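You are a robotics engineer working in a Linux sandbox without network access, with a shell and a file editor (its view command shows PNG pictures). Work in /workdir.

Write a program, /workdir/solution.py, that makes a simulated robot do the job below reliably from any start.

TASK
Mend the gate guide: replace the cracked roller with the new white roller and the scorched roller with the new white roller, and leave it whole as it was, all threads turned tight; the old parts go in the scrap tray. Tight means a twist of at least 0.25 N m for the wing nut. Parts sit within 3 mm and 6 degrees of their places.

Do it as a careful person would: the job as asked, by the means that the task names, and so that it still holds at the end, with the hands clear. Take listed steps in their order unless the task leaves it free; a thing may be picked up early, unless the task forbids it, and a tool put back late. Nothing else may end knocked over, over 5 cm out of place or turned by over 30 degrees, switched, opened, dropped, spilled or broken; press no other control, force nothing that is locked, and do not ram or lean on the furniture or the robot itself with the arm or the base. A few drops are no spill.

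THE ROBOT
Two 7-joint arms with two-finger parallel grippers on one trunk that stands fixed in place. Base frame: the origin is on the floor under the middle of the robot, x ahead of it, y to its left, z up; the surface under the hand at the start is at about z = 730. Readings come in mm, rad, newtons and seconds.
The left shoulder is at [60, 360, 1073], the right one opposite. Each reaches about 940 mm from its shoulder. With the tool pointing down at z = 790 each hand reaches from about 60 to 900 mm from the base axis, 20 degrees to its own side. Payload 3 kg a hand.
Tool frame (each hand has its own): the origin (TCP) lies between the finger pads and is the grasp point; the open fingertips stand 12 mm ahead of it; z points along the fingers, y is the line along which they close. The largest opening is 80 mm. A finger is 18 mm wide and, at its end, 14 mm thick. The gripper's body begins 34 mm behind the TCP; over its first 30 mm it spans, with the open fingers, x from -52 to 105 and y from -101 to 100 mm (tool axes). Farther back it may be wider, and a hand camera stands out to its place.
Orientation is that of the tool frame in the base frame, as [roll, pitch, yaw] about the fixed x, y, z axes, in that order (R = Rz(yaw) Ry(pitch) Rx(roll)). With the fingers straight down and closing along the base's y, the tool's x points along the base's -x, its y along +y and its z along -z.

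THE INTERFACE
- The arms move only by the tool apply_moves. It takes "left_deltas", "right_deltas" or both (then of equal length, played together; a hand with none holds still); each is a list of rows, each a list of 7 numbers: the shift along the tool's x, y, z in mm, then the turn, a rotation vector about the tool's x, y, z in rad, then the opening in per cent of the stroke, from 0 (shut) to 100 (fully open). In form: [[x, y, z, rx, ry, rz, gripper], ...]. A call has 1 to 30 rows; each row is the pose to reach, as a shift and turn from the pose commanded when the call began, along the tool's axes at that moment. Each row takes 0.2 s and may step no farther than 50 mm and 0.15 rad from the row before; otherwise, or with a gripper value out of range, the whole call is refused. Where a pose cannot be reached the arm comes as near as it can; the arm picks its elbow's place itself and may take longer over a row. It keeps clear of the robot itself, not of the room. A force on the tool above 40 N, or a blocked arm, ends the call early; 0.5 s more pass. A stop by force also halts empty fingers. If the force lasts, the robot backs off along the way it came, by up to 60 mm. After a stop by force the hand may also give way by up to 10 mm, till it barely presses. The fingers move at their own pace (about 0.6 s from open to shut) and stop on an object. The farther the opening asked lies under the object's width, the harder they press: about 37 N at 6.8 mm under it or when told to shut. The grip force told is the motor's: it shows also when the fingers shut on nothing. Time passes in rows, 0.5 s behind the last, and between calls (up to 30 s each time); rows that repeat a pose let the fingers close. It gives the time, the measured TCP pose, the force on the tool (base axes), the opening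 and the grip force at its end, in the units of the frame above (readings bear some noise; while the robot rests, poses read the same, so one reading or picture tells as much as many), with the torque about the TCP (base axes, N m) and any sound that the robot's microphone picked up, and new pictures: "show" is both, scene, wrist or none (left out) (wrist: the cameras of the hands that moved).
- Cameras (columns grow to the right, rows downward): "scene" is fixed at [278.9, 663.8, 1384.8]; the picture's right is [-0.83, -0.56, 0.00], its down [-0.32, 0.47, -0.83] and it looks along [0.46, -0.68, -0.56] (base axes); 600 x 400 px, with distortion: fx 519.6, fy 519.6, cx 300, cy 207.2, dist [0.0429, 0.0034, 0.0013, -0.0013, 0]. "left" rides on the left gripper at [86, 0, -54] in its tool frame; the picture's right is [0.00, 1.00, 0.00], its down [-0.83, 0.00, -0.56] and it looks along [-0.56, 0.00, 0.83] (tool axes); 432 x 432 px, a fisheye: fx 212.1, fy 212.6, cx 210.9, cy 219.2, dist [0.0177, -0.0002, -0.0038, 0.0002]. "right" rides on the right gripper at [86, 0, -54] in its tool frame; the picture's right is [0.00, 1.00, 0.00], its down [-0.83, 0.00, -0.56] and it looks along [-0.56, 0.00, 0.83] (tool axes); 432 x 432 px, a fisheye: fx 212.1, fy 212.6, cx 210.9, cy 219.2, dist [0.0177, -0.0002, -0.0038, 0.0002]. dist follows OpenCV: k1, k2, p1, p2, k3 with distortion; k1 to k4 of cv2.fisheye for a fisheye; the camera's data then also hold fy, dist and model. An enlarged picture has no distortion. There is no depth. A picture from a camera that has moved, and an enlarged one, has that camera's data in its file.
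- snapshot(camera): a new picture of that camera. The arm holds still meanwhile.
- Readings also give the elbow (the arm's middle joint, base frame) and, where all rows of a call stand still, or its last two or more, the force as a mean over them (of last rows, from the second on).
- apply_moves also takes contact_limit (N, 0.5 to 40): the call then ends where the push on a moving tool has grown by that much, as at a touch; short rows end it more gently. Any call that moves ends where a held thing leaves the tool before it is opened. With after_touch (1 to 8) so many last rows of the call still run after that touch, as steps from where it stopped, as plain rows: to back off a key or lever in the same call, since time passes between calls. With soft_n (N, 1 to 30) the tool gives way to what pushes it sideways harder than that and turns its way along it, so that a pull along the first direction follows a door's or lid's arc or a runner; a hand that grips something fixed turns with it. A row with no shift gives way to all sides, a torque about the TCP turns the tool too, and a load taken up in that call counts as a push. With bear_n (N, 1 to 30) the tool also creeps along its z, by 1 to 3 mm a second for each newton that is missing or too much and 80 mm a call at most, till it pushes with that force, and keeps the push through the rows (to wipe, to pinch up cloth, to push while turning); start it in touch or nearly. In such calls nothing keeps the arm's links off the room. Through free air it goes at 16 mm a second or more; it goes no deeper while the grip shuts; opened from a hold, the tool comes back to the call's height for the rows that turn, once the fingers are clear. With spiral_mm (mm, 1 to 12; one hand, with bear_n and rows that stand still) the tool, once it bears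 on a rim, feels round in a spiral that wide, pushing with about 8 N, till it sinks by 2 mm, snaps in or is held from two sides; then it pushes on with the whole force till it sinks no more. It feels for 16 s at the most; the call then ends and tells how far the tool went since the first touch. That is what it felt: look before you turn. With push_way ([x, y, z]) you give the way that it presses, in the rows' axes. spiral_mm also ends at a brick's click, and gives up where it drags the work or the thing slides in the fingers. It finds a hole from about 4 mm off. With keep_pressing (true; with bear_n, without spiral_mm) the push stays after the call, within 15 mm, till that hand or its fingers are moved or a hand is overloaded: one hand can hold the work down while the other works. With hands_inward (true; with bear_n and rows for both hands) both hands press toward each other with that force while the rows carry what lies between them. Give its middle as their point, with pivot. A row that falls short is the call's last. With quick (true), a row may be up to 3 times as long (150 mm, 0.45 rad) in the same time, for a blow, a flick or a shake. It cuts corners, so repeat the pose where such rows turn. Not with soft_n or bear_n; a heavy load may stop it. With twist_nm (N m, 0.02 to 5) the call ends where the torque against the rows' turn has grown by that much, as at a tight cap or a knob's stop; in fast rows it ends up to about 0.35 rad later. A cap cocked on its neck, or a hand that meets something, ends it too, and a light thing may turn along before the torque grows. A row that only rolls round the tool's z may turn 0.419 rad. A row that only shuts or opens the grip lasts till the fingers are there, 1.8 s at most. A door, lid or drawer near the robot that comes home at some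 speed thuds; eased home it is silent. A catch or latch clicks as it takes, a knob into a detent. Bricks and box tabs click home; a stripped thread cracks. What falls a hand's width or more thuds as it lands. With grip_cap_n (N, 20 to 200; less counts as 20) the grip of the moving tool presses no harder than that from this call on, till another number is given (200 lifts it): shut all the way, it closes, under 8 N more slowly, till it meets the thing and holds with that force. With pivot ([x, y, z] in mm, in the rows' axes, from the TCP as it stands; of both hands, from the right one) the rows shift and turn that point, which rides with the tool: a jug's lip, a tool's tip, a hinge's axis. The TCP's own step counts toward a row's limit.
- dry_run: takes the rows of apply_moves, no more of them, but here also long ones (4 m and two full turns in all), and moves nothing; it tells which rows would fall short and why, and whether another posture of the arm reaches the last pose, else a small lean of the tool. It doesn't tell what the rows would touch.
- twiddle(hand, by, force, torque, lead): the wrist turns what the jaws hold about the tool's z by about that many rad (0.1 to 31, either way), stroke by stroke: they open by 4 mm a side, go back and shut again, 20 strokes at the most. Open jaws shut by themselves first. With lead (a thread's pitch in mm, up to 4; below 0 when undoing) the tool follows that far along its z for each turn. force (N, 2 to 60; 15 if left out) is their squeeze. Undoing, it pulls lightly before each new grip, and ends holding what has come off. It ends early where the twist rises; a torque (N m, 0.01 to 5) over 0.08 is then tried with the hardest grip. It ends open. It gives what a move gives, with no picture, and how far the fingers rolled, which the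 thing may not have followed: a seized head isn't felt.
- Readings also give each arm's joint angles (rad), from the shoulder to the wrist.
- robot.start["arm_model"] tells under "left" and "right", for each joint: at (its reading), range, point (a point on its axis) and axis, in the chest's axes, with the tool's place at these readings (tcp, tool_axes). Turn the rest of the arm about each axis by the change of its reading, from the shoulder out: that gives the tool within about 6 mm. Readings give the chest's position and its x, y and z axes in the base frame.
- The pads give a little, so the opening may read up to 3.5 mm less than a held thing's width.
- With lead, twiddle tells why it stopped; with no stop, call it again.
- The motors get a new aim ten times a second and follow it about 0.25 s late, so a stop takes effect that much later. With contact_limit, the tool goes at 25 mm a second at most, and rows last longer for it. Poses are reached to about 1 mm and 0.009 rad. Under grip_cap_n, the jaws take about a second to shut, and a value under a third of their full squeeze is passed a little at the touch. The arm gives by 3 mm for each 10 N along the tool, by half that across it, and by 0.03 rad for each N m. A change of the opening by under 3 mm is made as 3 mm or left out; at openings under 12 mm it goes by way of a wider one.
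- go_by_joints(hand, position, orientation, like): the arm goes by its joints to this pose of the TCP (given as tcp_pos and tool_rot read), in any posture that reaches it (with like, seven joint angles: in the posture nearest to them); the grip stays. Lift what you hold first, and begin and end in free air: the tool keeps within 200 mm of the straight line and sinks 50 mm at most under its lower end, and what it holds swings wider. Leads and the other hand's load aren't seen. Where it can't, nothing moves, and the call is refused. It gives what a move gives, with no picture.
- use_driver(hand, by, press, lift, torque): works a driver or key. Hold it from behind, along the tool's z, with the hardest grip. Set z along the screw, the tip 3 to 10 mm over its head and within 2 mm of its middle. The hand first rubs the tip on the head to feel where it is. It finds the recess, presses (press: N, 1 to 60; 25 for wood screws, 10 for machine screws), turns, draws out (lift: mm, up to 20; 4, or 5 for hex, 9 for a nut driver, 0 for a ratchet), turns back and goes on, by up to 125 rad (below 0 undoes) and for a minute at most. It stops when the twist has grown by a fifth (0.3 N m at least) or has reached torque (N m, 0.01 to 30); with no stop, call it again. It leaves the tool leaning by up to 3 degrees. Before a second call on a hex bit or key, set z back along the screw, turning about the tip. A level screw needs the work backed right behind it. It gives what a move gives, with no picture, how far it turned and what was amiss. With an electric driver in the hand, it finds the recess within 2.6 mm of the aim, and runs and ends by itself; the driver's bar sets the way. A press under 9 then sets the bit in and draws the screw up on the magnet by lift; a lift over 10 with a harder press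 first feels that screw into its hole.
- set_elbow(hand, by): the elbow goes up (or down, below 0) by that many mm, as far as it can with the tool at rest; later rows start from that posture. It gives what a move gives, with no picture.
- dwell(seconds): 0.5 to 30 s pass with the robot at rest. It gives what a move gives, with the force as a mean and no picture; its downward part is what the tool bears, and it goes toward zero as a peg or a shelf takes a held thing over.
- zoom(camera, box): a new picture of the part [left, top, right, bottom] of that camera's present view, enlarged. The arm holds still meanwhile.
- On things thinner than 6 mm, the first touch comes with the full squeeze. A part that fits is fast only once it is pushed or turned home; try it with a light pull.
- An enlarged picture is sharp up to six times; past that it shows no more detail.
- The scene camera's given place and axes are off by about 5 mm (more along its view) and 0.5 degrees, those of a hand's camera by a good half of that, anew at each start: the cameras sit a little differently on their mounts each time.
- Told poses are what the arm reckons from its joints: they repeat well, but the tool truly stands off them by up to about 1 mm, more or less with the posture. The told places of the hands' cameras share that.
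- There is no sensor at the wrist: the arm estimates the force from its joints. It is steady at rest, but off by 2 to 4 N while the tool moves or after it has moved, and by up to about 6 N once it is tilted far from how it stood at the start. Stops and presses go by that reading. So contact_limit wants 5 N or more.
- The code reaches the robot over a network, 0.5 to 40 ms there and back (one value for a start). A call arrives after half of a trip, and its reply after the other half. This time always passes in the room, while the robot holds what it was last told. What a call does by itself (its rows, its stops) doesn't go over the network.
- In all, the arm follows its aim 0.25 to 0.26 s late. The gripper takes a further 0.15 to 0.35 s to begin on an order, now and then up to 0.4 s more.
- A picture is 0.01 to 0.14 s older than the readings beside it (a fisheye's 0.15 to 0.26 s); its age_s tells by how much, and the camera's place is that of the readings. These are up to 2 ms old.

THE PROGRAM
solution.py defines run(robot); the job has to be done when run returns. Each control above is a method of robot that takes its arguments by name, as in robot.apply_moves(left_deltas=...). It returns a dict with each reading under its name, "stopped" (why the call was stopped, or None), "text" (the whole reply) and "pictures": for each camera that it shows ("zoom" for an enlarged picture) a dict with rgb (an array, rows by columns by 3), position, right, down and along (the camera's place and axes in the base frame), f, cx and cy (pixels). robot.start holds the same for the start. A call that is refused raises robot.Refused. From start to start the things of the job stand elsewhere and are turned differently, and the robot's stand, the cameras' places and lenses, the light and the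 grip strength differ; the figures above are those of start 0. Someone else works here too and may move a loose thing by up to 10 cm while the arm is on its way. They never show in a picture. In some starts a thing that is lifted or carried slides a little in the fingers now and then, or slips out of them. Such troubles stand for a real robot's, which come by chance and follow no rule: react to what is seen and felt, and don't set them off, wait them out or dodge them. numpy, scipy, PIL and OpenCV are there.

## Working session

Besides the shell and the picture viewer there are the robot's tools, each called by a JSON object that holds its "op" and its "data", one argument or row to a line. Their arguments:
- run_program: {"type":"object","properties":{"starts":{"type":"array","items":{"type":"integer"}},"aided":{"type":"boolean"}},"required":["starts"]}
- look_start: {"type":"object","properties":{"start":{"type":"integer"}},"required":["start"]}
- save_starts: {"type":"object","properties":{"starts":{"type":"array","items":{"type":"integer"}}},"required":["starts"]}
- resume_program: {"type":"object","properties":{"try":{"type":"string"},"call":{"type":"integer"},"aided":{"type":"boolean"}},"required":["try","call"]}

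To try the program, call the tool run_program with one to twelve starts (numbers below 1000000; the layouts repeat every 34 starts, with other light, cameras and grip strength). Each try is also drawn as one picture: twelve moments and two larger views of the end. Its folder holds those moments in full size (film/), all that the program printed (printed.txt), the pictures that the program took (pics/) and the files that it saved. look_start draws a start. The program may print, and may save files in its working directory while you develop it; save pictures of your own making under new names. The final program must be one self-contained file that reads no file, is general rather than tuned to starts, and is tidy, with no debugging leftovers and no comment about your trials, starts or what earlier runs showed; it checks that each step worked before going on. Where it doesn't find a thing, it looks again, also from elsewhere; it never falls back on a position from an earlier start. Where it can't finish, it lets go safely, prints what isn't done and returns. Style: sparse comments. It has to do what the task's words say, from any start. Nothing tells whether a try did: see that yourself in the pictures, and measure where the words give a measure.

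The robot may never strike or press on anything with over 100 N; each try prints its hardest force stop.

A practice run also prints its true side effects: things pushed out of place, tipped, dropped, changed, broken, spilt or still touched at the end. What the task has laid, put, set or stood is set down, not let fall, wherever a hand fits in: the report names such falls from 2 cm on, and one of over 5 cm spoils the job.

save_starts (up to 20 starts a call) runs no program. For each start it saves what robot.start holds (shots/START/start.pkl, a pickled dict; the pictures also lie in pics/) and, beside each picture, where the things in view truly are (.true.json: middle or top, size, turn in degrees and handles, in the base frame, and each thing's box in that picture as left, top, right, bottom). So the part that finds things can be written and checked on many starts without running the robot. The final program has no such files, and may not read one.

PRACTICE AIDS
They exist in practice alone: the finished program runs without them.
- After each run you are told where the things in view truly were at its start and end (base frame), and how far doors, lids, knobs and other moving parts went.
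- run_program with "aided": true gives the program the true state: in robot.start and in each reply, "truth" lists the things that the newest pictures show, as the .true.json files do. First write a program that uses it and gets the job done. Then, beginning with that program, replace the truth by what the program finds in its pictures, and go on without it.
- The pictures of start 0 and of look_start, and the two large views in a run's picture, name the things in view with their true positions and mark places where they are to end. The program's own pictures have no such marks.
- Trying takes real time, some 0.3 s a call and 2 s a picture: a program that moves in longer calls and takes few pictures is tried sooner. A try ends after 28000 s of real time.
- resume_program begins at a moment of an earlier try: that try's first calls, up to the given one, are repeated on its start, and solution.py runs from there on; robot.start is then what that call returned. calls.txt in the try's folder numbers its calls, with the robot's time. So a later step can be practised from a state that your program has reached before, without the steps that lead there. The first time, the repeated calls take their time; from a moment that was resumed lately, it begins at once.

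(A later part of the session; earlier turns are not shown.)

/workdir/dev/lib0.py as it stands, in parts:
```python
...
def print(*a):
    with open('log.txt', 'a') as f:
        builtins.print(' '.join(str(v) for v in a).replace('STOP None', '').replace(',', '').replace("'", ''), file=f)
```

View /workdir/runs/036_start309/film.png

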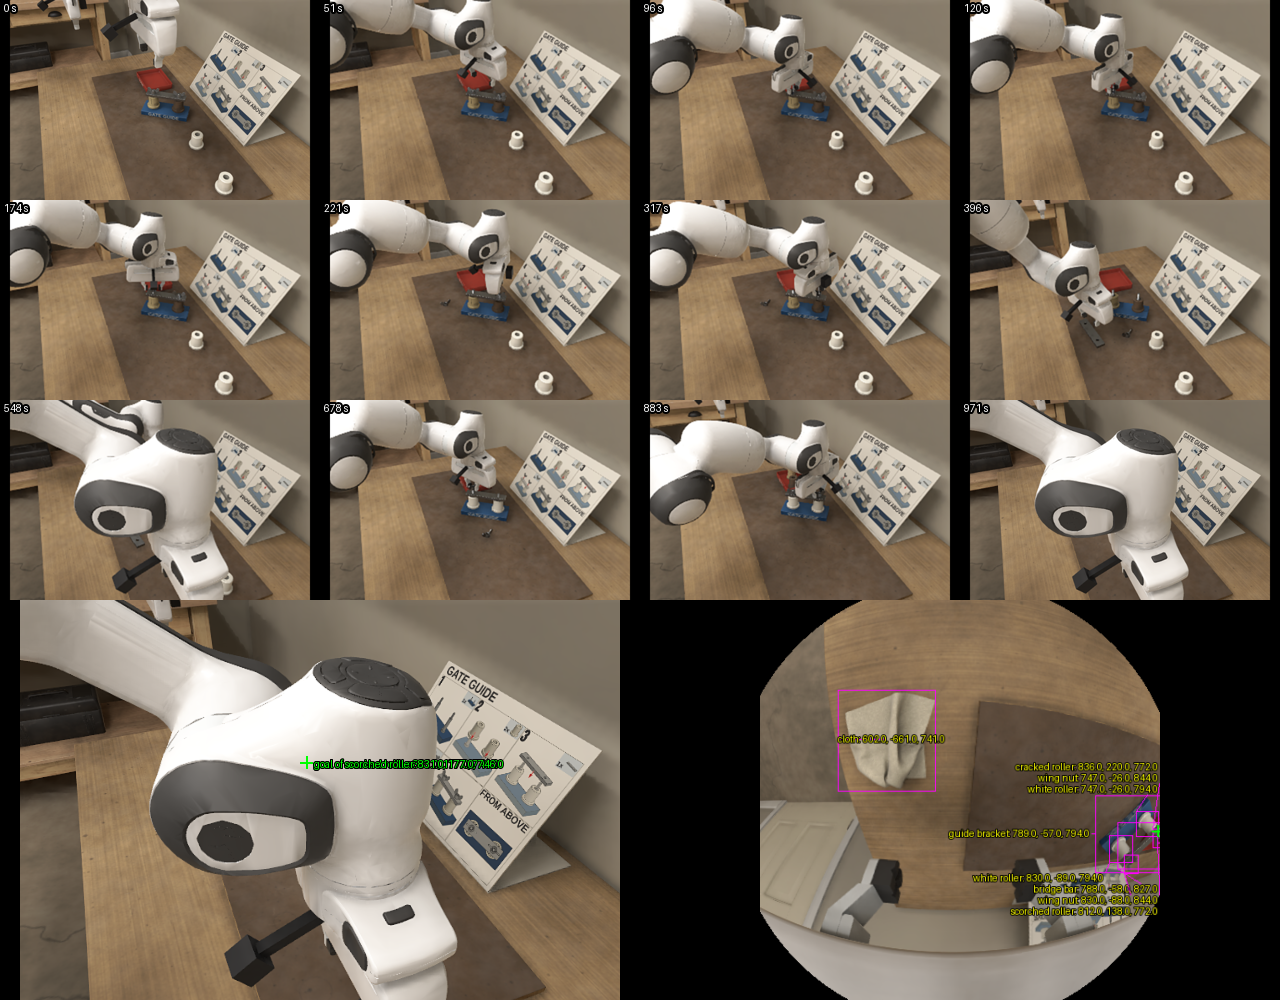

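```bash
cd /workdir; ls runs/036_start309/film; ls runs/036_start309/pics | tail -14; cp solution.py old/final_036.py
```

```text
00_0s.png
01_51s.png
02_96s.png
03_120s.png
04_174s.png
05_221s.png
06_317s.png
07_396s.png
08_548s.png
09_678s.png
10_883s.png
11_971s.png
518_zoom.json
518_zoom.png
521_zoom.json
521_zoom.png
522_zoom.json
522_zoom.png
525_zoom.json
525_zoom.png
527_zoom.json
527_zoom.png
528_zoom.json
528_zoom.png
531_zoom.json
531_zoom.png
```

{"op": "run_program", "data": {
  "starts": [318,319,320,321,322,323,324,325,326,327,328]
}}

```text
start 318: the program ran to its end; ended at 961 s after 475 calls; force stops 0; side effects: none; picture: runs/037_start318/film.png
truly, at the start (base frame, mm): guide bracket middle [835.0, 172.0, 794.0], turned -93.0 degrees; white roller middle [727.0, 148.0, 768.0], turned 26.0 degrees; white roller middle [781.0, -202.0, 768.0], turned 132.0 degrees; bridge bar middle [835.0, 172.0, 827.0], turned -93.0 degrees; wing nut middle [838.0, 224.0, 844.0], turned -93.0 degrees; wing nut middle [832.0, 120.0, 844.0], turned -93.0 degrees; cracked roller middle [838.0, 224.0, 794.0], turned -93.0 degrees; scorched roller middle [832.0, 120.0, 794.0], turned -93.0 degrees; scrap tray top [843.0, 380.0, 746.0], turned -90.0 degrees; brown job board middle [763.0, 110.0, 736.0], turned -90.0 degrees; cloth middle [602.0, -461.0, 741.0], its own corners [[629.0, -501.0, 731.0], [663.0, -402.0, 731.0], [526.0, -380.0, 731.0], [537.0, -521.0, 733.0]], 54% lying open
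truly, at the end (base frame, mm): guide bracket middle [836.0, 172.0, 794.0], turned -93.0 degrees; white roller middle [839.0, 224.0, 794.0], turned 31.0 degrees; white roller middle [833.0, 120.0, 794.0], turned 149.0 degrees; bridge bar middle [836.0, 172.0, 827.0], turned -93.0 degrees; wing nut middle [838.0, 224.0, 844.0], turned -37.0 degrees; wing nut middle [833.0, 120.0, 844.0], turned -46.0 degrees; cracked roller middle [844.0, 421.0, 772.0], turned -72.0 degrees; scorched roller middle [842.0, 340.0, 772.0], turned -106.0 degrees; scrap tray top [843.0, 380.0, 746.0], turned -90.0 degrees; cloth middle [602.0, -461.0, 741.0], its own corners [[629.0, -501.0, 731.0], [663.0, -402.0, 731.0], [526.0, -380.0, 731.0], [537.0, -521.0, 733.0]], 54% lying open; scrap tray middle [843.0, 380.0, 756.0], turned -90.0 degrees
The gate guide is mended and the old rollers are in the scrap tray.

start 319: the program ran to its end; ended at 889 s after 446 calls; force stops 0; side effects: none; picture: runs/037_start319/film.png
truly, at the start (base frame, mm): guide bracket middle [699.0, -67.0, 794.0], turned -129.0 degrees; white roller middle [873.0, 123.0, 768.0], turned -130.0 degrees; white roller middle [906.0, -184.0, 768.0], turned -139.0 degrees; bridge bar middle [699.0, -67.0, 827.0], turned -129.0 degrees; wing nut middle [732.0, -26.0, 844.0], turned -129.0 degrees; wing nut middle [667.0, -107.0, 844.0], turned -129.0 degrees; cracked roller middle [732.0, -26.0, 794.0], turned -129.0 degrees; scorched roller middle [667.0, -107.0, 794.0], turned -129.0 degrees; scrap tray top [843.0, 330.0, 746.0], turned -90.0 degrees; cloth middle [602.0, -511.0, 741.0], its own corners [[629.0, -551.0, 731.0], [663.0, -452.0, 731.0], [526.0, -430.0, 731.0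], [537.0, -571.0, 733.0]], 54% lying open; brown job board middle [763.0, 60.0, 736.0], turned -90.0 degrees; scrap tray middle [843.0, 330.0, 756.0], turned -90.0 degrees
truly, at the end (base frame, mm): guide bracket middle [698.0, -67.0, 794.0], turned -129.0 degrees; white roller middle [731.0, -27.0, 794.0], turned -160.0 degrees; white roller middle [665.0, -108.0, 794.0], turned -132.0 degrees; bridge bar middle [698.0, -67.0, 827.0], turned -129.0 degrees; wing nut middle [730.0, -27.0, 844.0], turned 176.0 degrees; wing nut middle [665.0, -108.0, 844.0], turned 172.0 degrees; cracked roller middle [845.0, 372.0, 772.0], turned -90.0 degrees; scorched roller middle [826.0, 288.0, 772.0], turned -66.0 degrees; scrap tray top [843.0, 330.0, 746.0], turned -90.0 degrees; cloth middle [602.0, -511.0, 741.0], its own corners [[629.0, -551.0, 731.0], [663.0, -452.0, 731.0], [526.0, -430.0, 731.0], [537.0, -571.0, 733.0]], 54% lying open; scrap tray middle [843.0, 330.0, 756.0], turned -90.0 degrees
The gate guide is mended and the old rollers are in the scrap tray.

start 320: the program ran to its end; ended at 894 s after 451 calls; force stops 0; side effects: none; picture: runs/037_start320/film.png
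truly, at the start (base frame, mm): guide bracket middle [652.0, -53.0, 794.0], turned -108.0 degrees; white roller middle [885.0, -164.0, 768.0], turned -149.0 degrees; white roller middle [824.0, -333.0, 768.0], turned 94.0 degrees; bridge bar middle [652.0, -53.0, 827.0], turned -108.0 degrees; wing nut middle [668.0, -4.0, 844.0], turned -108.0 degrees; wing nut middle [636.0, -103.0, 844.0], turned -108.0 degrees; cracked roller middle [668.0, -4.0, 794.0], turned -108.0 degrees; scorched roller middle [636.0, -103.0, 794.0], turned -108.0 degrees; scrap tray top [780.0, 206.0, 746.0], turned -85.0 degrees; brown job board middle [724.0, -70.0, 736.0], turned -85.0 degrees
truly, at the end (base frame, mm): guide bracket middle [652.0, -53.0, 794.0], turned -108.0 degrees; white roller middle [668.0, -4.0, 794.0], turned -139.0 degrees; white roller middle [637.0, -102.0, 794.0], turned 109.0 degrees; bridge bar middle [653.0, -53.0, 827.0], turned -108.0 degrees; wing nut middle [669.0, -3.0, 844.0], turned -177.0 degrees; wing nut middle [636.0, -102.0, 844.0], turned -8.0 degrees; cracked roller middle [778.0, 248.0, 772.0], turned -84.0 degrees; scorched roller middle [785.0, 165.0, 772.0], turned -89.0 degrees; scrap tray top [781.0, 206.0, 746.0], turned -85.0 degrees; cloth middle [602.0, -661.0, 741.0], its own corners [[629.0, -701.0, 731.0], [663.0, -602.0, 731.0], [526.0, -580.0, 731.0], [537.0, -721.0, 733.0]], 54% lying open
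The gate guide is mended and the old rollers are in the scrap tray.

start 321: the program ran to its end; ended at 917 s after 449 calls; force stops 0; side effects: none; picture: runs/037_start321/film.png
truly, at the start (base frame, mm): guide bracket middle [628.0, -92.0, 794.0], turned -50.0 degrees; white roller middle [624.0, 89.0, 768.0], turned 22.0 degrees; white roller middle [724.0, -294.0, 768.0], turned -28.0 degrees; bridge bar middle [628.0, -92.0, 827.0], turned -50.0 degrees; wing nut middle [594.0, -52.0, 844.0], turned -50.0 degrees; wing nut middle [661.0, -132.0, 844.0], turned -50.0 degrees; cracked roller middle [594.0, -52.0, 794.0], turned -50.0 degrees; scorched roller middle [661.0, -132.0, 794.0], turned -50.0 degrees; scrap tray top [729.0, 301.0, 746.0], turned -84.0 degrees; scrap tray middle [729.0, 301.0, 756.0], turned -84.0 degrees; brown job board middle [675.0, 24.0, 736.0], turned -84.0 degrees; cloth middle [552.0, -511.0, 741.0], its own corners [[579.0, -551.0, 731.0], [613.0, -452.0, 731.0], [476.0, -430.0, 731.0], [487.0, -571.0, 733.0]], 54% lying open
truly, at the end (base frame, mm): guide bracket middle [629.0, -93.0, 794.0], turned -50.0 degrees; white roller middle [596.0, -53.0, 794.0], turned 9.0 degrees; white roller middle [662.0, -133.0, 794.0], turned -13.0 degrees; bridge bar middle [629.0, -94.0, 827.0], turned -51.0 degrees; wing nut middle [596.0, -53.0, 844.0], turned 3.0 degrees; wing nut middle [662.0, -133.0, 844.0], turned -6.0 degrees; cracked roller middle [726.0, 342.0, 772.0], turned -19.0 degrees; scorched roller middle [734.0, 259.0, 772.0], turned -82.0 degrees; scrap tray top [729.0, 301.0, 746.0], turned -84.0 degrees; cloth middle [552.0, -511.0, 741.0], its own corners [[579.0, -551.0,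 731.0], [613.0, -452.0, 731.0], [476.0, -430.0, 731.0], [487.0, -571.0, 733.0]], 54% lying open; scrap tray middle [729.0, 301.0, 756.0], turned -84.0 degrees
The gate guide is mended and the old rollers are in the scrap tray.

start 322: the program ran to its end; ended at 925 s after 457 calls; force stops 0; side effects: none; picture: runs/037_start322/film.png
truly, at the start (base frame, mm): guide bracket middle [674.0, 9.0, 794.0], turned -114.0 degrees; white roller middle [791.0, -61.0, 768.0], turned 169.0 degrees; white roller middle [790.0, -316.0, 768.0], turned -53.0 degrees; bridge bar middle [674.0, 9.0, 827.0], turned -114.0 degrees; wing nut middle [695.0, 56.0, 844.0], turned -114.0 degrees; wing nut middle [652.0, -39.0, 844.0], turned -114.0 degrees; cracked roller middle [695.0, 56.0, 794.0], turned -114.0 degrees; scorched roller middle [652.0, -39.0, 794.0], turned -114.0 degrees; scrap tray top [832.0, 248.0, 746.0], turned -91.0 degrees
truly, at the end (base frame, mm): guide bracket middle [673.0, 9.0, 794.0], turned -114.0 degrees; white roller middle [694.0, 56.0, 794.0], turned 174.0 degrees; white roller middle [651.0, -39.0, 794.0], turned -28.0 degrees; bridge bar middle [672.0, 9.0, 827.0], turned -114.0 degrees; wing nut middle [694.0, 56.0, 844.0], turned 5.0 degrees; wing nut middle [651.0, -39.0, 844.0], turned 121.0 degrees; cracked roller middle [818.0, 290.0, 772.0], turned -96.0 degrees; scorched roller middle [815.0, 207.0, 772.0], turned -101.0 degrees; scrap tray top [832.0, 248.0, 746.0], turned -91.0 degrees; cloth middle [602.0, -611.0, 741.0], its own corners [[629.0, -651.0, 731.0], [663.0, -552.0, 731.0], [526.0, -530.0, 731.0], [537.0, -671.0, 733.0]], 54% lying open
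The gate guide is mended and the old rollers are in the scrap tray.

start 323: the program ran to its end; ended at 992 s after 502 calls; force stops 0; side effects: none; picture: runs/037_start323/film.png
truly, at the start (base frame, mm): guide bracket middle [757.0, -169.0, 794.0], turned -78.0 degrees; white roller middle [853.0, 25.0, 768.0], turned -132.0 degrees; white roller middle [917.0, -269.0, 768.0], turned 57.0 degrees; bridge bar middle [757.0, -169.0, 827.0], turned -78.0 degrees; wing nut middle [746.0, -118.0, 844.0], turned -78.0 degrees; wing nut middle [767.0, -220.0, 844.0], turned -78.0 degrees; cracked roller middle [746.0, -118.0, 794.0], turned -78.0 degrees; scorched roller middle [767.0, -220.0, 794.0], turned -78.0 degrees; scrap tray top [835.0, 299.0, 746.0], turned -89.0 degrees
truly, at the end (base frame, mm): guide bracket middle [755.0, -170.0, 794.0], turned -79.0 degrees; white roller middle [745.0, -119.0, 794.0], turned -138.0 degrees; white roller middle [766.0, -222.0, 794.0], turned 56.0 degrees; bridge bar middle [755.0, -170.0, 827.0], turned -79.0 degrees; wing nut middle [745.0, -119.0, 844.0], turned 176.0 degrees; wing nut middle [766.0, -221.0, 844.0], turned 156.0 degrees; cracked roller middle [836.0, 341.0, 772.0], turned -59.0 degrees; scorched roller middle [818.0, 259.0, 772.0], turned -9.0 degrees; scrap tray top [835.0, 299.0, 746.0], turned -89.0 degrees; cloth middle [602.0, -561.0, 741.0], its own corners [[629.0, -601.0, 731.0], [663.0, -502.0, 731.0], [526.0, -480.0, 731.0], [537.0, -621.0, 733.0]], 54% lying open; scrap tray middle [835.0, 299.0, 756.0], turned -89.0 degrees
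the old roller slipped out of the fingers
The gate guide is mended and the old rollers are in the scrap tray.

start 324: the program ran to its end; ended at 934 s after 469 calls; force stops 0; side effects: none; picture: runs/037_start324/film.png
truly, at the start (base frame, mm): guide bracket middle [676.0, -13.0, 794.0], turned -35.0 degrees; white roller middle [862.0, 12.0, 768.0], turned 67.0 degrees; white roller middle [787.0, -198.0, 768.0], turned 37.0 degrees; bridge bar middle [676.0, -13.0, 827.0], turned -35.0 degrees; wing nut middle [633.0, 17.0, 844.0], turned -35.0 degrees; wing nut middle [718.0, -43.0, 844.0], turned -35.0 degrees; cracked roller middle [633.0, 17.0, 794.0], turned -35.0 degrees; scorched roller middle [718.0, -43.0, 794.0], turned -35.0 degrees; scrap tray top [793.0, 330.0, 746.0], turned -90.0 degrees; scrap tray middle [793.0, 330.0, 756.0], turned -90.0 degrees; brown job board middle [713.0, 60.0, 736.0], turned -90.0 degrees; cloth middle [552.0, -511.0, 741.0], its own corners [[579.0, -551.0, 731.0], [613.0, -452.0, 731.0], [476.0, -430.0, 731.0], [487.0, -571.0, 733.0]], 54% lying open
truly, at the end (base frame, mm): guide bracket middle [676.0, -13.0, 794.0], turned -35.0 degrees; white roller middle [634.0, 16.0, 794.0], turned 82.0 degrees; white roller middle [719.0, -43.0, 794.0], turned 48.0 degrees; bridge bar middle [677.0, -14.0, 827.0], turned -35.0 degrees; wing nut middle [634.0, 17.0, 844.0], turned -59.0 degrees; wing nut middle [719.0, -43.0, 844.0], turned -3.0 degrees; cracked roller middle [794.0, 372.0, 772.0], turned 0.0 degrees; scorched roller middle [791.0, 290.0, 772.0], turned -51.0 degrees; scrap tray top [793.0, 330.0, 746.0], turned -90.0 degrees; cloth middle [552.0, -511.0, 741.0],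 its own corners [[579.0, -551.0, 731.0], [613.0, -452.0, 731.0], [476.0, -430.0, 731.0], [487.0, -571.0, 733.0]], 54% lying open; scrap tray middle [793.0, 330.0, 756.0], turned -90.0 degrees
The gate guide is mended and the old rollers are in the scrap tray.

start 325: the program ran to its end; ended at 914 s after 456 calls; force stops 0; side effects: none; picture: runs/037_start325/film.png
truly, at the start (base frame, mm): guide bracket middle [674.0, -10.0, 794.0], turned -58.0 degrees; white roller middle [863.0, -182.0, 768.0], turned -102.0 degrees; white roller middle [775.0, -229.0, 768.0], turned -37.0 degrees; bridge bar middle [674.0, -10.0, 827.0], turned -58.0 degrees; wing nut middle [646.0, 34.0, 844.0], turned -58.0 degrees; wing nut middle [702.0, -54.0, 844.0], turned -58.0 degrees; cracked roller middle [646.0, 34.0, 794.0], turned -58.0 degrees; scorched roller middle [702.0, -54.0, 794.0], turned -58.0 degrees; scrap tray top [787.0, 271.0, 746.0], turned -91.0 degrees; brown job board middle [702.0, 2.0, 736.0], turned -91.0 degrees; cloth middle [552.0, -561.0, 741.0], its own corners [[579.0, -601.0, 731.0], [613.0, -502.0, 731.0], [476.0, -480.0, 731.0], [487.0, -621.0, 733.0]], 54% lying open
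truly, at the end (base frame, mm): guide bracket middle [674.0, -11.0, 794.0], turned -58.0 degrees; white roller middle [702.0, -56.0, 794.0], turned -77.0 degrees; white roller middle [646.0, 33.0, 794.0], turned -18.0 degrees; bridge bar middle [673.0, -12.0, 827.0], turned -58.0 degrees; wing nut middle [646.0, 33.0, 844.0], turned 7.0 degrees; wing nut middle [701.0, -55.0, 844.0], turned -72.0 degrees; cracked roller middle [788.0, 312.0, 772.0], turned -37.0 degrees; scorched roller middle [787.0, 230.0, 772.0], turned -72.0 degrees; scrap tray top [787.0, 271.0, 746.0], turned -91.0 degrees; cloth middle [552.0, -561.0, 741.0], its own corners [[579.0, -601.0, 731.0], [613.0, -502.0, 731.0], [476.0, -480.0, 731.0], [487.0, -621.0, 733.0]], 54% lying open; scrap tray middle [787.0, 271.0, 756.0], turned -91.0 degrees
The gate guide is mended and the old rollers are in the scrap tray.

start 326: the program ran to its end; ended at 946 s after 475 calls; force stops 0; side effects: none; picture: runs/037_start326/film.png
truly, at the start (base frame, mm): guide bracket middle [671.0, 24.0, 794.0], turned -43.0 degrees; white roller middle [738.0, -132.0, 768.0], turned 26.0 degrees; white roller middle [773.0, -340.0, 768.0], turned -170.0 degrees; bridge bar middle [671.0, 24.0, 827.0], turned -43.0 degrees; wing nut middle [633.0, 59.0, 844.0], turned -43.0 degrees; wing nut middle [709.0, -12.0, 844.0], turned -43.0 degrees; cracked roller middle [633.0, 59.0, 794.0], turned -43.0 degrees; scorched roller middle [709.0, -12.0, 794.0], turned -43.0 degrees; scrap tray top [793.0, 230.0, 746.0], turned -90.0 degrees
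truly, at the end (base frame, mm): guide bracket middle [672.0, 23.0, 794.0], turned -43.0 degrees; white roller middle [634.0, 58.0, 794.0], turned 17.0 degrees; white roller middle [710.0, -13.0, 794.0], turned -165.0 degrees; bridge bar middle [672.0, 22.0, 827.0], turned -43.0 degrees; wing nut middle [634.0, 59.0, 844.0], turned -2.0 degrees; wing nut middle [710.0, -12.0, 844.0], turned -55.0 degrees; cracked roller middle [794.0, 271.0, 772.0], turned -24.0 degrees; scorched roller middle [793.0, 190.0, 772.0], turned -58.0 degrees; scrap tray top [793.0, 230.0, 746.0], turned -90.0 degrees; cloth middle [552.0, -611.0, 741.0], its own corners [[579.0, -651.0, 731.0], [613.0, -552.0, 731.0], [476.0, -530.0, 731.0], [487.0, -671.0, 733.0]], 54% lying open
The gate guide is mended and the old rollers are in the scrap tray.

start 327: the program ran to its end; ended at 908 s after 448 calls; force stops 0; side effects: none; picture: runs/037_start327/film.png
truly, at the start (base frame, mm): guide bracket middle [789.0, 88.0, 794.0], turned -80.0 degrees; white roller middle [678.0, -83.0, 768.0], turned 62.0 degrees; white roller middle [846.0, -223.0, 768.0], turned 39.0 degrees; bridge bar middle [789.0, 88.0, 827.0], turned -80.0 degrees; wing nut middle [780.0, 139.0, 844.0], turned -80.0 degrees; wing nut middle [798.0, 37.0, 844.0], turned -80.0 degrees; cracked roller middle [780.0, 139.0, 794.0], turned -80.0 degrees; scorched roller middle [798.0, 37.0, 794.0], turned -80.0 degrees; scrap tray top [783.0, 330.0, 746.0], turned -89.0 degrees; scrap tray middle [783.0, 330.0, 756.0], turned -89.0 degrees; brown job board middle [706.0, 59.0, 736.0], turned -89.0 degrees
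truly, at the end (base frame, mm): guide bracket middle [789.0, 88.0, 794.0], turned -80.0 degrees; white roller middle [780.0, 139.0, 794.0], turned 74.0 degrees; white roller middle [799.0, 36.0, 794.0], turned 52.0 degrees; bridge bar middle [789.0, 88.0, 827.0], turned -79.0 degrees; wing nut middle [780.0, 139.0, 844.0], turned 128.0 degrees; wing nut middle [798.0, 36.0, 844.0], turned -52.0 degrees; cracked roller middle [783.0, 372.0, 772.0], turned -57.0 degrees; scorched roller middle [782.0, 289.0, 772.0], turned -109.0 degrees; scrap tray top [783.0, 330.0, 746.0], turned -89.0 degrees; cloth middle [552.0, -511.0, 741.0], its own corners [[579.0, -551.0, 731.0], [613.0, -452.0, 731.0], [476.0, -430.0, 731.0], [487.0, -571.0, 733.0]], 54% lying open; scrap tray middle [783.0, 330.0, 756.0], turned -89.0 degrees
The gate guide is mended and the old rollers are in the scrap tray.

start 328: the program ran to its end; ended at 988 s after 507 calls; force stops 0; side effects: none; picture: runs/037_start328/film.png
truly, at the start (base frame, mm): guide bracket middle [743.0, -29.0, 794.0], turned -79.0 degrees; white roller middle [907.0, -160.0, 768.0], turned -75.0 degrees; white roller middle [760.0, -314.0, 768.0], turned 53.0 degrees; bridge bar middle [743.0, -29.0, 827.0], turned -79.0 degrees; wing nut middle [733.0, 23.0, 844.0], turned -79.0 degrees; wing nut middle [752.0, -80.0, 844.0], turned -79.0 degrees; cracked roller middle [733.0, 23.0, 794.0], turned -79.0 degrees; scorched roller middle [752.0, -80.0, 794.0], turned -79.0 degrees; scrap tray top [829.0, 202.0, 746.0], turned -91.0 degrees; scrap tray middle [829.0, 202.0, 756.0], turned -91.0 degrees
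truly, at the end (base frame, mm): guide bracket middle [742.0, -28.0, 794.0], turned -80.0 degrees; white roller middle [732.0, 23.0, 794.0], turned -30.0 degrees; white roller middle [751.0, -79.0, 794.0], turned 40.0 degrees; bridge bar middle [742.0, -27.0, 827.0], turned -79.0 degrees; wing nut middle [732.0, 23.0, 844.0], turned -1.0 degrees; wing nut middle [751.0, -79.0, 844.0], turned -7.0 degrees; cracked roller middle [816.0, 245.0, 772.0], turned -68.0 degrees; scorched roller middle [829.0, 162.0, 772.0], turned -94.0 degrees; scrap tray top [829.0, 202.0, 746.0], turned -91.0 degrees; cloth middle [602.0, -661.0, 741.0], its own corners [[629.0, -701.0, 731.0], [663.0, -602.0, 731.0], [526.0, -580.0, 731.0], [537.0, -721.0, 733.0]], 54% lying open
the bridge bar slipped out of the fingers
The gate guide is mended and the old rollers are in the scrap tray.
```

{"op": "run_program", "data": {
  "starts": [329,330,331,332,333,334,335,336,337,338,339]
}}

```text
start 329: the program ran to its end; ended at 923 s after 458 calls; force stops 0; side effects: none; picture: runs/038_start329/film.png
truly, at the start (base frame, mm): guide bracket middle [680.0, 21.0, 794.0], turned -84.0 degrees; white roller middle [799.0, -66.0, 768.0], turned 11.0 degrees; white roller middle [760.0, -228.0, 768.0], turned -70.0 degrees; bridge bar middle [680.0, 21.0, 827.0], turned -84.0 degrees; wing nut middle [674.0, 73.0, 844.0], turned -84.0 degrees; wing nut middle [685.0, -31.0, 844.0], turned -84.0 degrees; cracked roller middle [674.0, 73.0, 794.0], turned -84.0 degrees; scorched roller middle [685.0, -31.0, 794.0], turned -84.0 degrees; scrap tray top [823.0, 331.0, 746.0], turned -90.0 degrees; brown job board middle [742.0, 62.0, 736.0], turned -90.0 degrees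; scrap tray middle [823.0, 331.0, 756.0], turned -90.0 degrees
truly, at the end (base frame, mm): guide bracket middle [679.0, 21.0, 794.0], turned -84.0 degrees; white roller middle [674.0, 72.0, 794.0], turned 32.0 degrees; white roller middle [684.0, -31.0, 794.0], turned -56.0 degrees; bridge bar middle [679.0, 20.0, 827.0], turned -84.0 degrees; wing nut middle [674.0, 73.0, 844.0], turned -57.0 degrees; wing nut middle [684.0, -31.0, 844.0], turned 116.0 degrees; cracked roller middle [825.0, 373.0, 772.0], turned -58.0 degrees; scorched roller middle [806.0, 292.0, 772.0], turned -20.0 degrees; scrap tray top [823.0, 331.0, 746.0], turned -90.0 degrees; cloth middle [602.0, -511.0, 741.0], its own corners [[629.0, -551.0, 731.0], [663.0, -452.0, 731.0], [526.0, -430.0, 731.0], [537.0, -571.0, 733.0]], 54% lying open; scrap tray middle [823.0, 331.0, 756.0], turned -90.0 degrees
The gate guide is mended and the old rollers are in the scrap tray.

start 330: the program ran to its end; ended at 972 s after 482 calls; force stops 0; side effects: none; picture: runs/038_start330/film.png
truly, at the start (base frame, mm): guide bracket middle [753.0, 0.0, 794.0], turned -120.0 degrees; white roller middle [689.0, -177.0, 768.0], turned -74.0 degrees; white roller middle [715.0, -326.0, 768.0], turned -1.0 degrees; bridge bar middle [753.0, 0.0, 827.0], turned -120.0 degrees; wing nut middle [779.0, 45.0, 844.0], turned -120.0 degrees; wing nut middle [726.0, -44.0, 844.0], turned -120.0 degrees; cracked roller middle [779.0, 45.0, 794.0], turned -120.0 degrees; scorched roller middle [726.0, -44.0, 794.0], turned -120.0 degrees; scrap tray top [789.0, 255.0, 746.0], turned -90.0 degrees; scrap tray middle [789.0, 255.0, 756.0], turned -90.0 degrees; brown job board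 middle [707.0, -15.0, 736.0], turned -90.0 degrees
truly, at the end (base frame, mm): guide bracket middle [753.0, 0.0, 794.0], turned -120.0 degrees; white roller middle [779.0, 44.0, 794.0], turned -74.0 degrees; white roller middle [726.0, -46.0, 794.0], turned 25.0 degrees; bridge bar middle [753.0, -1.0, 827.0], turned -120.0 degrees; wing nut middle [779.0, 45.0, 844.0], turned 124.0 degrees; wing nut middle [727.0, -45.0, 844.0], turned 176.0 degrees; cracked roller middle [790.0, 296.0, 772.0], turned -160.0 degrees; scorched roller middle [788.0, 215.0, 772.0], turned -163.0 degrees; scrap tray top [789.0, 255.0, 746.0], turned -90.0 degrees; cloth middle [552.0, -561.0, 741.0], its own corners [[579.0, -601.0, 731.0], [613.0, -502.0, 731.0], [476.0, -480.0, 731.0], [487.0, -621.0, 733.0]], 54% lying open; scrap tray middle [789.0, 255.0, 756.0], turned -90.0 degrees
the white roller slipped out of the fingers
The gate guide is mended and the old rollers are in the scrap tray.

start 331: the program ran to its end; ended at 923 s after 474 calls; force stops 0; side effects: none; picture: runs/038_start331/film.png
truly, at the start (base frame, mm): guide bracket middle [677.0, 97.0, 794.0], turned -123.0 degrees; white roller middle [810.0, 36.0, 768.0], turned 115.0 degrees; white roller middle [832.0, -187.0, 768.0], turned -116.0 degrees; bridge bar middle [677.0, 97.0, 827.0], turned -123.0 degrees; wing nut middle [705.0, 141.0, 844.0], turned -123.0 degrees; wing nut middle [649.0, 54.0, 844.0], turned -123.0 degrees; cracked roller middle [705.0, 141.0, 794.0], turned -123.0 degrees; scorched roller middle [649.0, 54.0, 794.0], turned -123.0 degrees; scrap tray top [788.0, 410.0, 746.0], turned -92.0 degrees; brown job board middle [696.0, 143.0,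 736.0], turned -92.0 degrees; scrap tray middle [788.0, 410.0, 756.0], turned -92.0 degrees
truly, at the end (base frame, mm): guide bracket middle [677.0, 97.0, 794.0], turned -123.0 degrees; white roller middle [705.0, 141.0, 794.0], turned 129.0 degrees; white roller middle [648.0, 53.0, 794.0], turned -94.0 degrees; bridge bar middle [677.0, 97.0, 827.0], turned -123.0 degrees; wing nut middle [705.0, 141.0, 844.0], turned 131.0 degrees; wing nut middle [648.0, 54.0, 844.0], turned 122.0 degrees; cracked roller middle [790.0, 449.0, 772.0], turned -101.0 degrees; scorched roller middle [784.0, 368.0, 772.0], turned -60.0 degrees; scrap tray top [788.0, 410.0, 746.0], turned -92.0 degrees; cloth middle [552.0, -461.0, 741.0], its own corners [[579.0, -501.0, 731.0], [613.0, -402.0, 731.0], [476.0, -380.0, 731.0], [487.0, -521.0, 733.0]], 54% lying open; scrap tray middle [788.0, 410.0, 756.0], turned -92.0 degrees
the wing nut slipped out of the fingers
The gate guide is mended and the old rollers are in the scrap tray.

start 332: the program ran to its end; ended at 907 s after 451 calls; force stops 0; side effects: none; picture: runs/038_start332/film.png
truly, at the start (base frame, mm): guide bracket middle [687.0, -32.0, 794.0], turned -70.0 degrees; white roller middle [813.0, -133.0, 768.0], turned -60.0 degrees; white roller middle [741.0, -372.0, 768.0], turned 89.0 degrees; bridge bar middle [687.0, -32.0, 827.0], turned -70.0 degrees; wing nut middle [669.0, 17.0, 844.0], turned -70.0 degrees; wing nut middle [705.0, -81.0, 844.0], turned -70.0 degrees; cracked roller middle [669.0, 17.0, 794.0], turned -70.0 degrees; scorched roller middle [705.0, -81.0, 794.0], turned -70.0 degrees; scrap tray top [786.0, 225.0, 746.0], turned -90.0 degrees; scrap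 tray middle [786.0, 225.0, 756.0], turned -90.0 degrees; brown job board middle [705.0, -44.0, 736.0], turned -90.0 degrees
truly, at the end (base frame, mm): guide bracket middle [686.0, -32.0, 794.0], turned -70.0 degrees; white roller middle [668.0, 17.0, 794.0], turned -30.0 degrees; white roller middle [704.0, -81.0, 794.0], turned 114.0 degrees; bridge bar middle [686.0, -31.0, 827.0], turned -70.0 degrees; wing nut middle [669.0, 17.0, 844.0], turned 3.0 degrees; wing nut middle [704.0, -80.0, 844.0], turned 176.0 degrees; cracked roller middle [788.0, 267.0, 772.0], turned -51.0 degrees; scorched roller middle [783.0, 186.0, 772.0], turned -76.0 degrees; scrap tray top [786.0, 225.0, 746.0], turned -90.0 degrees; cloth middle [552.0, -611.0, 741.0], its own corners [[579.0, -651.0, 731.0], [613.0, -552.0, 731.0], [476.0, -530.0, 731.0], [487.0, -671.0, 733.0]], 54% lying open
The gate guide is mended and the old rollers are in the scrap tray.

start 333: the program ran to its end; ended at 899 s after 446 calls; force stops 0; side effects: none; picture: runs/038_start333/film.png
truly, at the start (base frame, mm): guide bracket middle [684.0, -20.0, 794.0], turned -99.0 degrees; white roller middle [799.0, 178.0, 768.0], turned -124.0 degrees; white roller middle [821.0, -111.0, 768.0], turned -70.0 degrees; bridge bar middle [684.0, -20.0, 827.0], turned -99.0 degrees; wing nut middle [693.0, 31.0, 844.0], turned -99.0 degrees; wing nut middle [676.0, -71.0, 844.0], turned -99.0 degrees; cracked roller middle [693.0, 31.0, 794.0], turned -99.0 degrees; scorched roller middle [676.0, -71.0, 794.0], turned -99.0 degrees; scrap tray top [760.0, 422.0, 746.0], turned -90.0 degrees; brown job board middle [679.0, 153.0, 736.0], turned -90.0 degrees
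truly, at the end (base frame, mm): guide bracket middle [685.0, -19.0, 794.0], turned -99.0 degrees; white roller middle [693.0, 32.0, 794.0], turned -136.0 degrees; white roller middle [677.0, -71.0, 794.0], turned -60.0 degrees; bridge bar middle [685.0, -19.0, 827.0], turned -99.0 degrees; wing nut middle [693.0, 32.0, 844.0], turned 2.0 degrees; wing nut middle [676.0, -71.0, 844.0], turned -62.0 degrees; cracked roller middle [760.0, 464.0, 772.0], turned -51.0 degrees; scorched roller middle [761.0, 382.0, 772.0], turned -99.0 degrees; scrap tray top [760.0, 422.0, 746.0], turned -90.0 degrees; cloth middle [552.0, -461.0, 741.0], its own corners [[579.0, -501.0, 731.0], [613.0, -402.0, 731.0], [476.0, -380.0, 731.0], [487.0, -521.0, 733.0]], 54% lying open; scrap tray middle [760.0, 422.0, 756.0], turned -90.0 degrees
the wing nut slipped out of the fingers
The gate guide is mended and the old rollers are in the scrap tray.

start 334: the program ran to its end; ended at 975 s after 506 calls; force stops 0; side effects: none; picture: runs/038_start334/film.png
truly, at the start (base frame, mm): guide bracket middle [721.0, -187.0, 794.0], turned -60.0 degrees; white roller middle [888.0, -188.0, 768.0], turned -94.0 degrees; white roller middle [863.0, -393.0, 768.0], turned 110.0 degrees; bridge bar middle [721.0, -187.0, 827.0], turned -60.0 degrees; wing nut middle [695.0, -142.0, 844.0], turned -60.0 degrees; wing nut middle [748.0, -232.0, 844.0], turned -60.0 degrees; cracked roller middle [695.0, -142.0, 794.0], turned -60.0 degrees; scorched roller middle [748.0, -232.0, 794.0], turned -60.0 degrees; scrap tray top [844.0, 235.0, 746.0], turned -88.0 degrees; scrap tray middle [844.0, 235.0, 756.0], turned -88.0 degrees; brown job board middle [776.0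, -38.0, 736.0], turned -88.0 degrees
truly, at the end (base frame, mm): guide bracket middle [721.0, -185.0, 794.0], turned -60.0 degrees; white roller middle [694.0, -140.0, 794.0], turned -61.0 degrees; white roller middle [746.0, -230.0, 794.0], turned 110.0 degrees; bridge bar middle [720.0, -185.0, 827.0], turned -60.0 degrees; wing nut middle [695.0, -140.0, 844.0], turned -7.0 degrees; wing nut middle [746.0, -230.0, 844.0], turned -31.0 degrees; cracked roller middle [847.0, 277.0, 772.0], turned -21.0 degrees; scorched roller middle [831.0, 194.0, 772.0], turned 4.0 degrees; scrap tray top [844.0, 235.0, 746.0], turned -88.0 degrees; cloth middle [652.0, -611.0, 741.0], its own corners [[679.0, -651.0, 731.0], [713.0, -552.0, 731.0], [576.0, -530.0, 731.0], [587.0, -671.0, 733.0]], 54% lying open
The gate guide is mended and the old rollers are in the scrap tray.

start 335: the program ran to its end; ended at 907 s after 447 calls; force stops 0; side effects: none; picture: runs/038_start335/film.png
truly, at the start (base frame, mm): guide bracket middle [715.0, -291.0, 794.0], turned -87.0 degrees; white roller middle [682.0, -154.0, 768.0], turned -86.0 degrees; white roller middle [788.0, -434.0, 768.0], turned -57.0 degrees; bridge bar middle [715.0, -291.0, 827.0], turned -87.0 degrees; wing nut middle [713.0, -239.0, 844.0], turned -87.0 degrees; wing nut middle [718.0, -342.0, 844.0], turned -87.0 degrees; cracked roller middle [713.0, -239.0, 794.0], turned -87.0 degrees; scorched roller middle [718.0, -342.0, 794.0], turned -87.0 degrees; scrap tray top [749.0, 188.0, 746.0], turned -87.0 degrees; brown job board middle [684.0, -85.0, 736.0], turned -87.0 degrees; scrap tray middle [749.0, 188.0, 756.0], turned -87.0 degrees; leaflet middle [1025.0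, -80.0, 863.0], turned -89.0 degrees
truly, at the end (base frame, mm): guide bracket middle [716.0, -292.0, 794.0], turned -87.0 degrees; white roller middle [713.0, -241.0, 794.0], turned -139.0 degrees; white roller middle [719.0, -344.0, 794.0], turned -43.0 degrees; bridge bar middle [716.0, -292.0, 827.0], turned -87.0 degrees; wing nut middle [713.0, -240.0, 844.0], turned 161.0 degrees; wing nut middle [718.0, -344.0, 844.0], turned -29.0 degrees; cracked roller middle [751.0, 144.0, 772.0], turned -40.0 degrees; scorched roller middle [719.0, 225.0, 772.0], turned -63.0 degrees; scrap tray top [749.0, 188.0, 746.0], turned -87.0 degrees; cloth middle [552.0, -661.0, 741.0], its own corners [[579.0, -701.0, 731.0], [613.0, -602.0, 731.0], [476.0, -580.0, 731.0], [487.0, -721.0, 733.0]], 54% lying open
The gate guide is mended and the old rollers are in the scrap tray.

start 336: the program ran to its end; ended at 911 s after 463 calls; force stops 0; side effects: none; picture: runs/038_start336/film.png
truly, at the start (base frame, mm): guide bracket middle [626.0, 83.0, 794.0], turned -52.0 degrees; white roller middle [777.0, 21.0, 768.0], turned 99.0 degrees; white roller middle [778.0, -354.0, 768.0], turned 32.0 degrees; bridge bar middle [626.0, 83.0, 827.0], turned -52.0 degrees; wing nut middle [595.0, 124.0, 844.0], turned -52.0 degrees; wing nut middle [658.0, 41.0, 844.0], turned -52.0 degrees; cracked roller middle [595.0, 124.0, 794.0], turned -52.0 degrees; scorched roller middle [658.0, 41.0, 794.0], turned -52.0 degrees; scrap tray top [781.0, 266.0, 746.0], turned -95.0 degrees; brown job board middle [679.0, 4.0, 736.0], turned -95.0 degrees
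truly, at the end (base frame, mm): guide bracket middle [626.0, 83.0, 794.0], turned -53.0 degrees; white roller middle [595.0, 124.0, 794.0], turned 124.0 degrees; white roller middle [658.0, 41.0, 794.0], turned 70.0 degrees; bridge bar middle [627.0, 82.0, 827.0], turned -52.0 degrees; wing nut middle [595.0, 124.0, 844.0], turned -54.0 degrees; wing nut middle [658.0, 41.0, 844.0], turned -56.0 degrees; cracked roller middle [786.0, 308.0, 772.0], turned -34.0 degrees; scorched roller middle [778.0, 226.0, 772.0], turned -71.0 degrees; scrap tray top [781.0, 266.0, 746.0], turned -95.0 degrees; cloth middle [552.0, -611.0, 741.0], its own corners [[579.0, -651.0, 731.0], [613.0, -552.0, 731.0], [476.0, -530.0, 731.0], [487.0, -671.0, 733.0]], 54% lying open; scrap tray middle [781.0, 266.0, 756.0], turned -95.0 degrees
the wing nut slipped out of the fingers
The gate guide is mended and the old rollers are in the scrap tray.

start 337: the program ran to its end; ended at 942 s after 473 calls; force stops 0; side effects: none; picture: runs/038_start337/film.png
truly, at the start (base frame, mm): guide bracket middle [751.0, -252.0, 794.0], turned -79.0 degrees; white roller middle [862.0, 33.0, 768.0], turned -6.0 degrees; white roller middle [888.0, -188.0, 768.0], turned 127.0 degrees; bridge bar middle [751.0, -252.0, 827.0], turned -79.0 degrees; wing nut middle [741.0, -201.0, 844.0], turned -79.0 degrees; wing nut middle [761.0, -303.0, 844.0], turned -79.0 degrees; cracked roller middle [741.0, -201.0, 794.0], turned -79.0 degrees; scorched roller middle [761.0, -303.0, 794.0], turned -79.0 degrees; scrap tray top [794.0, 321.0, 746.0], turned -86.0 degrees; cloth middle [602.0, -511.0, 741.0], its own corners [[629.0, -551.0, 731.0], [663.0, -452.0, 731.0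], [526.0, -430.0, 731.0], [537.0, -571.0, 733.0]], 54% lying open
truly, at the end (base frame, mm): guide bracket middle [753.0, -252.0, 794.0], turned -79.0 degrees; white roller middle [743.0, -201.0, 794.0], turned -19.0 degrees; white roller middle [764.0, -303.0, 794.0], turned 113.0 degrees; bridge bar middle [754.0, -252.0, 827.0], turned -79.0 degrees; wing nut middle [743.0, -201.0, 844.0], turned 155.0 degrees; wing nut middle [763.0, -303.0, 844.0], turned -25.0 degrees; cracked roller middle [791.0, 364.0, 772.0], turned -104.0 degrees; scorched roller middle [797.0, 281.0, 772.0], turned -47.0 degrees; scrap tray top [795.0, 321.0, 746.0], turned -86.0 degrees; cloth middle [602.0, -511.0, 741.0], its own corners [[629.0, -551.0, 731.0], [663.0, -452.0, 731.0], [526.0, -430.0, 731.0], [537.0, -571.0, 733.0]], 54% lying open; scrap tray middle [795.0, 321.0, 756.0], turned -86.0 degrees
The gate guide is mended and the old rollers are in the scrap tray.

start 338: the program ran to its end; ended at 1033 s after 536 calls; force stops 0; side effects: none; picture: runs/038_start338/film.png
truly, at the start (base frame, mm): guide bracket middle [683.0, -3.0, 794.0], turned -138.0 degrees; white roller middle [837.0, -116.0, 768.0], turned -84.0 degrees; white roller middle [885.0, -315.0, 768.0], turned 106.0 degrees; bridge bar middle [683.0, -3.0, 827.0], turned -138.0 degrees; wing nut middle [722.0, 32.0, 844.0], turned -138.0 degrees; wing nut middle [644.0, -38.0, 844.0], turned -138.0 degrees; cracked roller middle [722.0, 32.0, 794.0], turned -138.0 degrees; scorched roller middle [644.0, -38.0, 794.0], turned -138.0 degrees; scrap tray top [781.0, 274.0, 746.0], turned -89.0 degrees; scrap tray middle [781.0, 274.0, 756.0], turned -89.0 degrees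; brown job board middle [706.0, 3.0, 736.0], turned -89.0 degrees
truly, at the end (base frame, mm): guide bracket middle [683.0, -2.0, 794.0], turned -138.0 degrees; white roller middle [722.0, 32.0, 794.0], turned -84.0 degrees; white roller middle [644.0, -36.0, 794.0], turned 132.0 degrees; bridge bar middle [683.0, -2.0, 827.0], turned -139.0 degrees; wing nut middle [722.0, 33.0, 844.0], turned 126.0 degrees; wing nut middle [644.0, -36.0, 844.0], turned 121.0 degrees; cracked roller middle [782.0, 316.0, 772.0], turned -106.0 degrees; scorched roller middle [783.0, 234.0, 772.0], turned -174.0 degrees; scrap tray top [782.0, 275.0, 746.0], turned -89.0 degrees; cloth middle [552.0, -611.0, 741.0], its own corners [[579.0, -651.0, 731.0], [613.0, -552.0, 731.0], [476.0, -530.0, 731.0], [487.0, -671.0, 733.0]], 54% lying open; scrap tray middle [782.0, 275.0, 756.0], turned -89.0 degrees
The gate guide is mended and the old rollers are in the scrap tray.

start 339: the program ran to its end; ended at 948 s after 469 calls; force stops 0; side effects: none; picture: runs/038_start339/film.png
truly, at the start (base frame, mm): guide bracket middle [674.0, -144.0, 794.0], turned -68.0 degrees; white roller middle [685.0, 11.0, 768.0], turned -129.0 degrees; white roller middle [822.0, -370.0, 768.0], turned 101.0 degrees; bridge bar middle [674.0, -144.0, 827.0], turned -68.0 degrees; wing nut middle [654.0, -96.0, 844.0], turned -68.0 degrees; wing nut middle [694.0, -192.0, 844.0], turned -68.0 degrees; cracked roller middle [654.0, -96.0, 794.0], turned -68.0 degrees; scorched roller middle [694.0, -192.0, 794.0], turned -68.0 degrees; scrap tray top [793.0, 230.0, 746.0], turned -90.0 degrees; scrap tray middle [793.0, 230.0, 756.0], turned -90.0 degrees;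 brown job board middle [713.0, -40.0, 736.0], turned -90.0 degrees; cloth middle [552.0, -611.0, 741.0], its own corners [[579.0, -651.0, 731.0], [613.0, -552.0, 731.0], [476.0, -530.0, 731.0], [487.0, -671.0, 733.0]], 54% lying open
truly, at the end (base frame, mm): guide bracket middle [675.0, -143.0, 794.0], turned -68.0 degrees; white roller middle [655.0, -95.0, 794.0], turned -119.0 degrees; white roller middle [695.0, -191.0, 794.0], turned 116.0 degrees; bridge bar middle [676.0, -144.0, 827.0], turned -68.0 degrees; wing nut middle [655.0, -95.0, 844.0], turned 176.0 degrees; wing nut middle [695.0, -191.0, 844.0], turned -8.0 degrees; cracked roller middle [794.0, 271.0, 772.0], turned -38.0 degrees; scorched roller middle [793.0, 191.0, 772.0], turned -73.0 degrees; scrap tray top [793.0, 231.0, 746.0], turned -90.0 degrees; cloth middle [552.0, -611.0, 741.0], its own corners [[579.0, -651.0, 731.0], [613.0, -552.0, 731.0], [476.0, -530.0, 731.0], [487.0, -671.0, 733.0]], 54% lying open
The gate guide is mended and the old rollers are in the scrap tray.
```

```bash
cd /workdir; cmp solution.py old/final_036.py && cmp solution.py runs/038_start339/solution.py && echo same
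python3 - <<'EOF'
import glob, json, numpy as np, cv2
B = {328:(742,-28),329:(679,21),330:(753,0),331:(677,97),332:(686,-32),333:(685,-19),334:(721,-185),335:(716,-292),336:(626,83),337:(753,-252),338:(683,-2),339:(675,-143)}
def tile(f, label, s):
    im = cv2.resize(cv2.imread(f), (s, s), interpolation=cv2.INTER_AREA)
    cv2.putText(im, label, (3, 14), 0, 0.45, (0, 255, 255), 1); return im
tiles = []
for s, b in B.items():
    d = glob.glob(f'runs/03[78]_start{s}')[0]
    fs = sorted(glob.glob(d + '/pics/*_zoom.png'))
    near = [f for f in fs if np.hypot(*(np.array(json.load(open(f[:-4] + '.json'))['position'][:2]) - b)) < 170]
    tiles.append(tile(fs[-9], str(s), 330))
cv2.imwrite('view/end.png', np.vstack([np.hstack(tiles[i:i + 4]) for i in (0, 4, 8)]))
for s in (334, 338):
    fs = sorted(glob.glob(f'runs/038_start{s}/pics/*.png'))
    print(s, len(fs))
    t = [tile(f, f.split('/')[-1][:3], 112) for f in fs[10:]]
    t += [np.zeros_like(t[0])] * (-len(t) % 14)
    cv2.imwrite(f'view/all{s}.png', np.vstack([np.hstack(t[i:i + 14]) for i in range(0, len(t), 14)]))
EOF
```

```text
same
334 119
338 137
```

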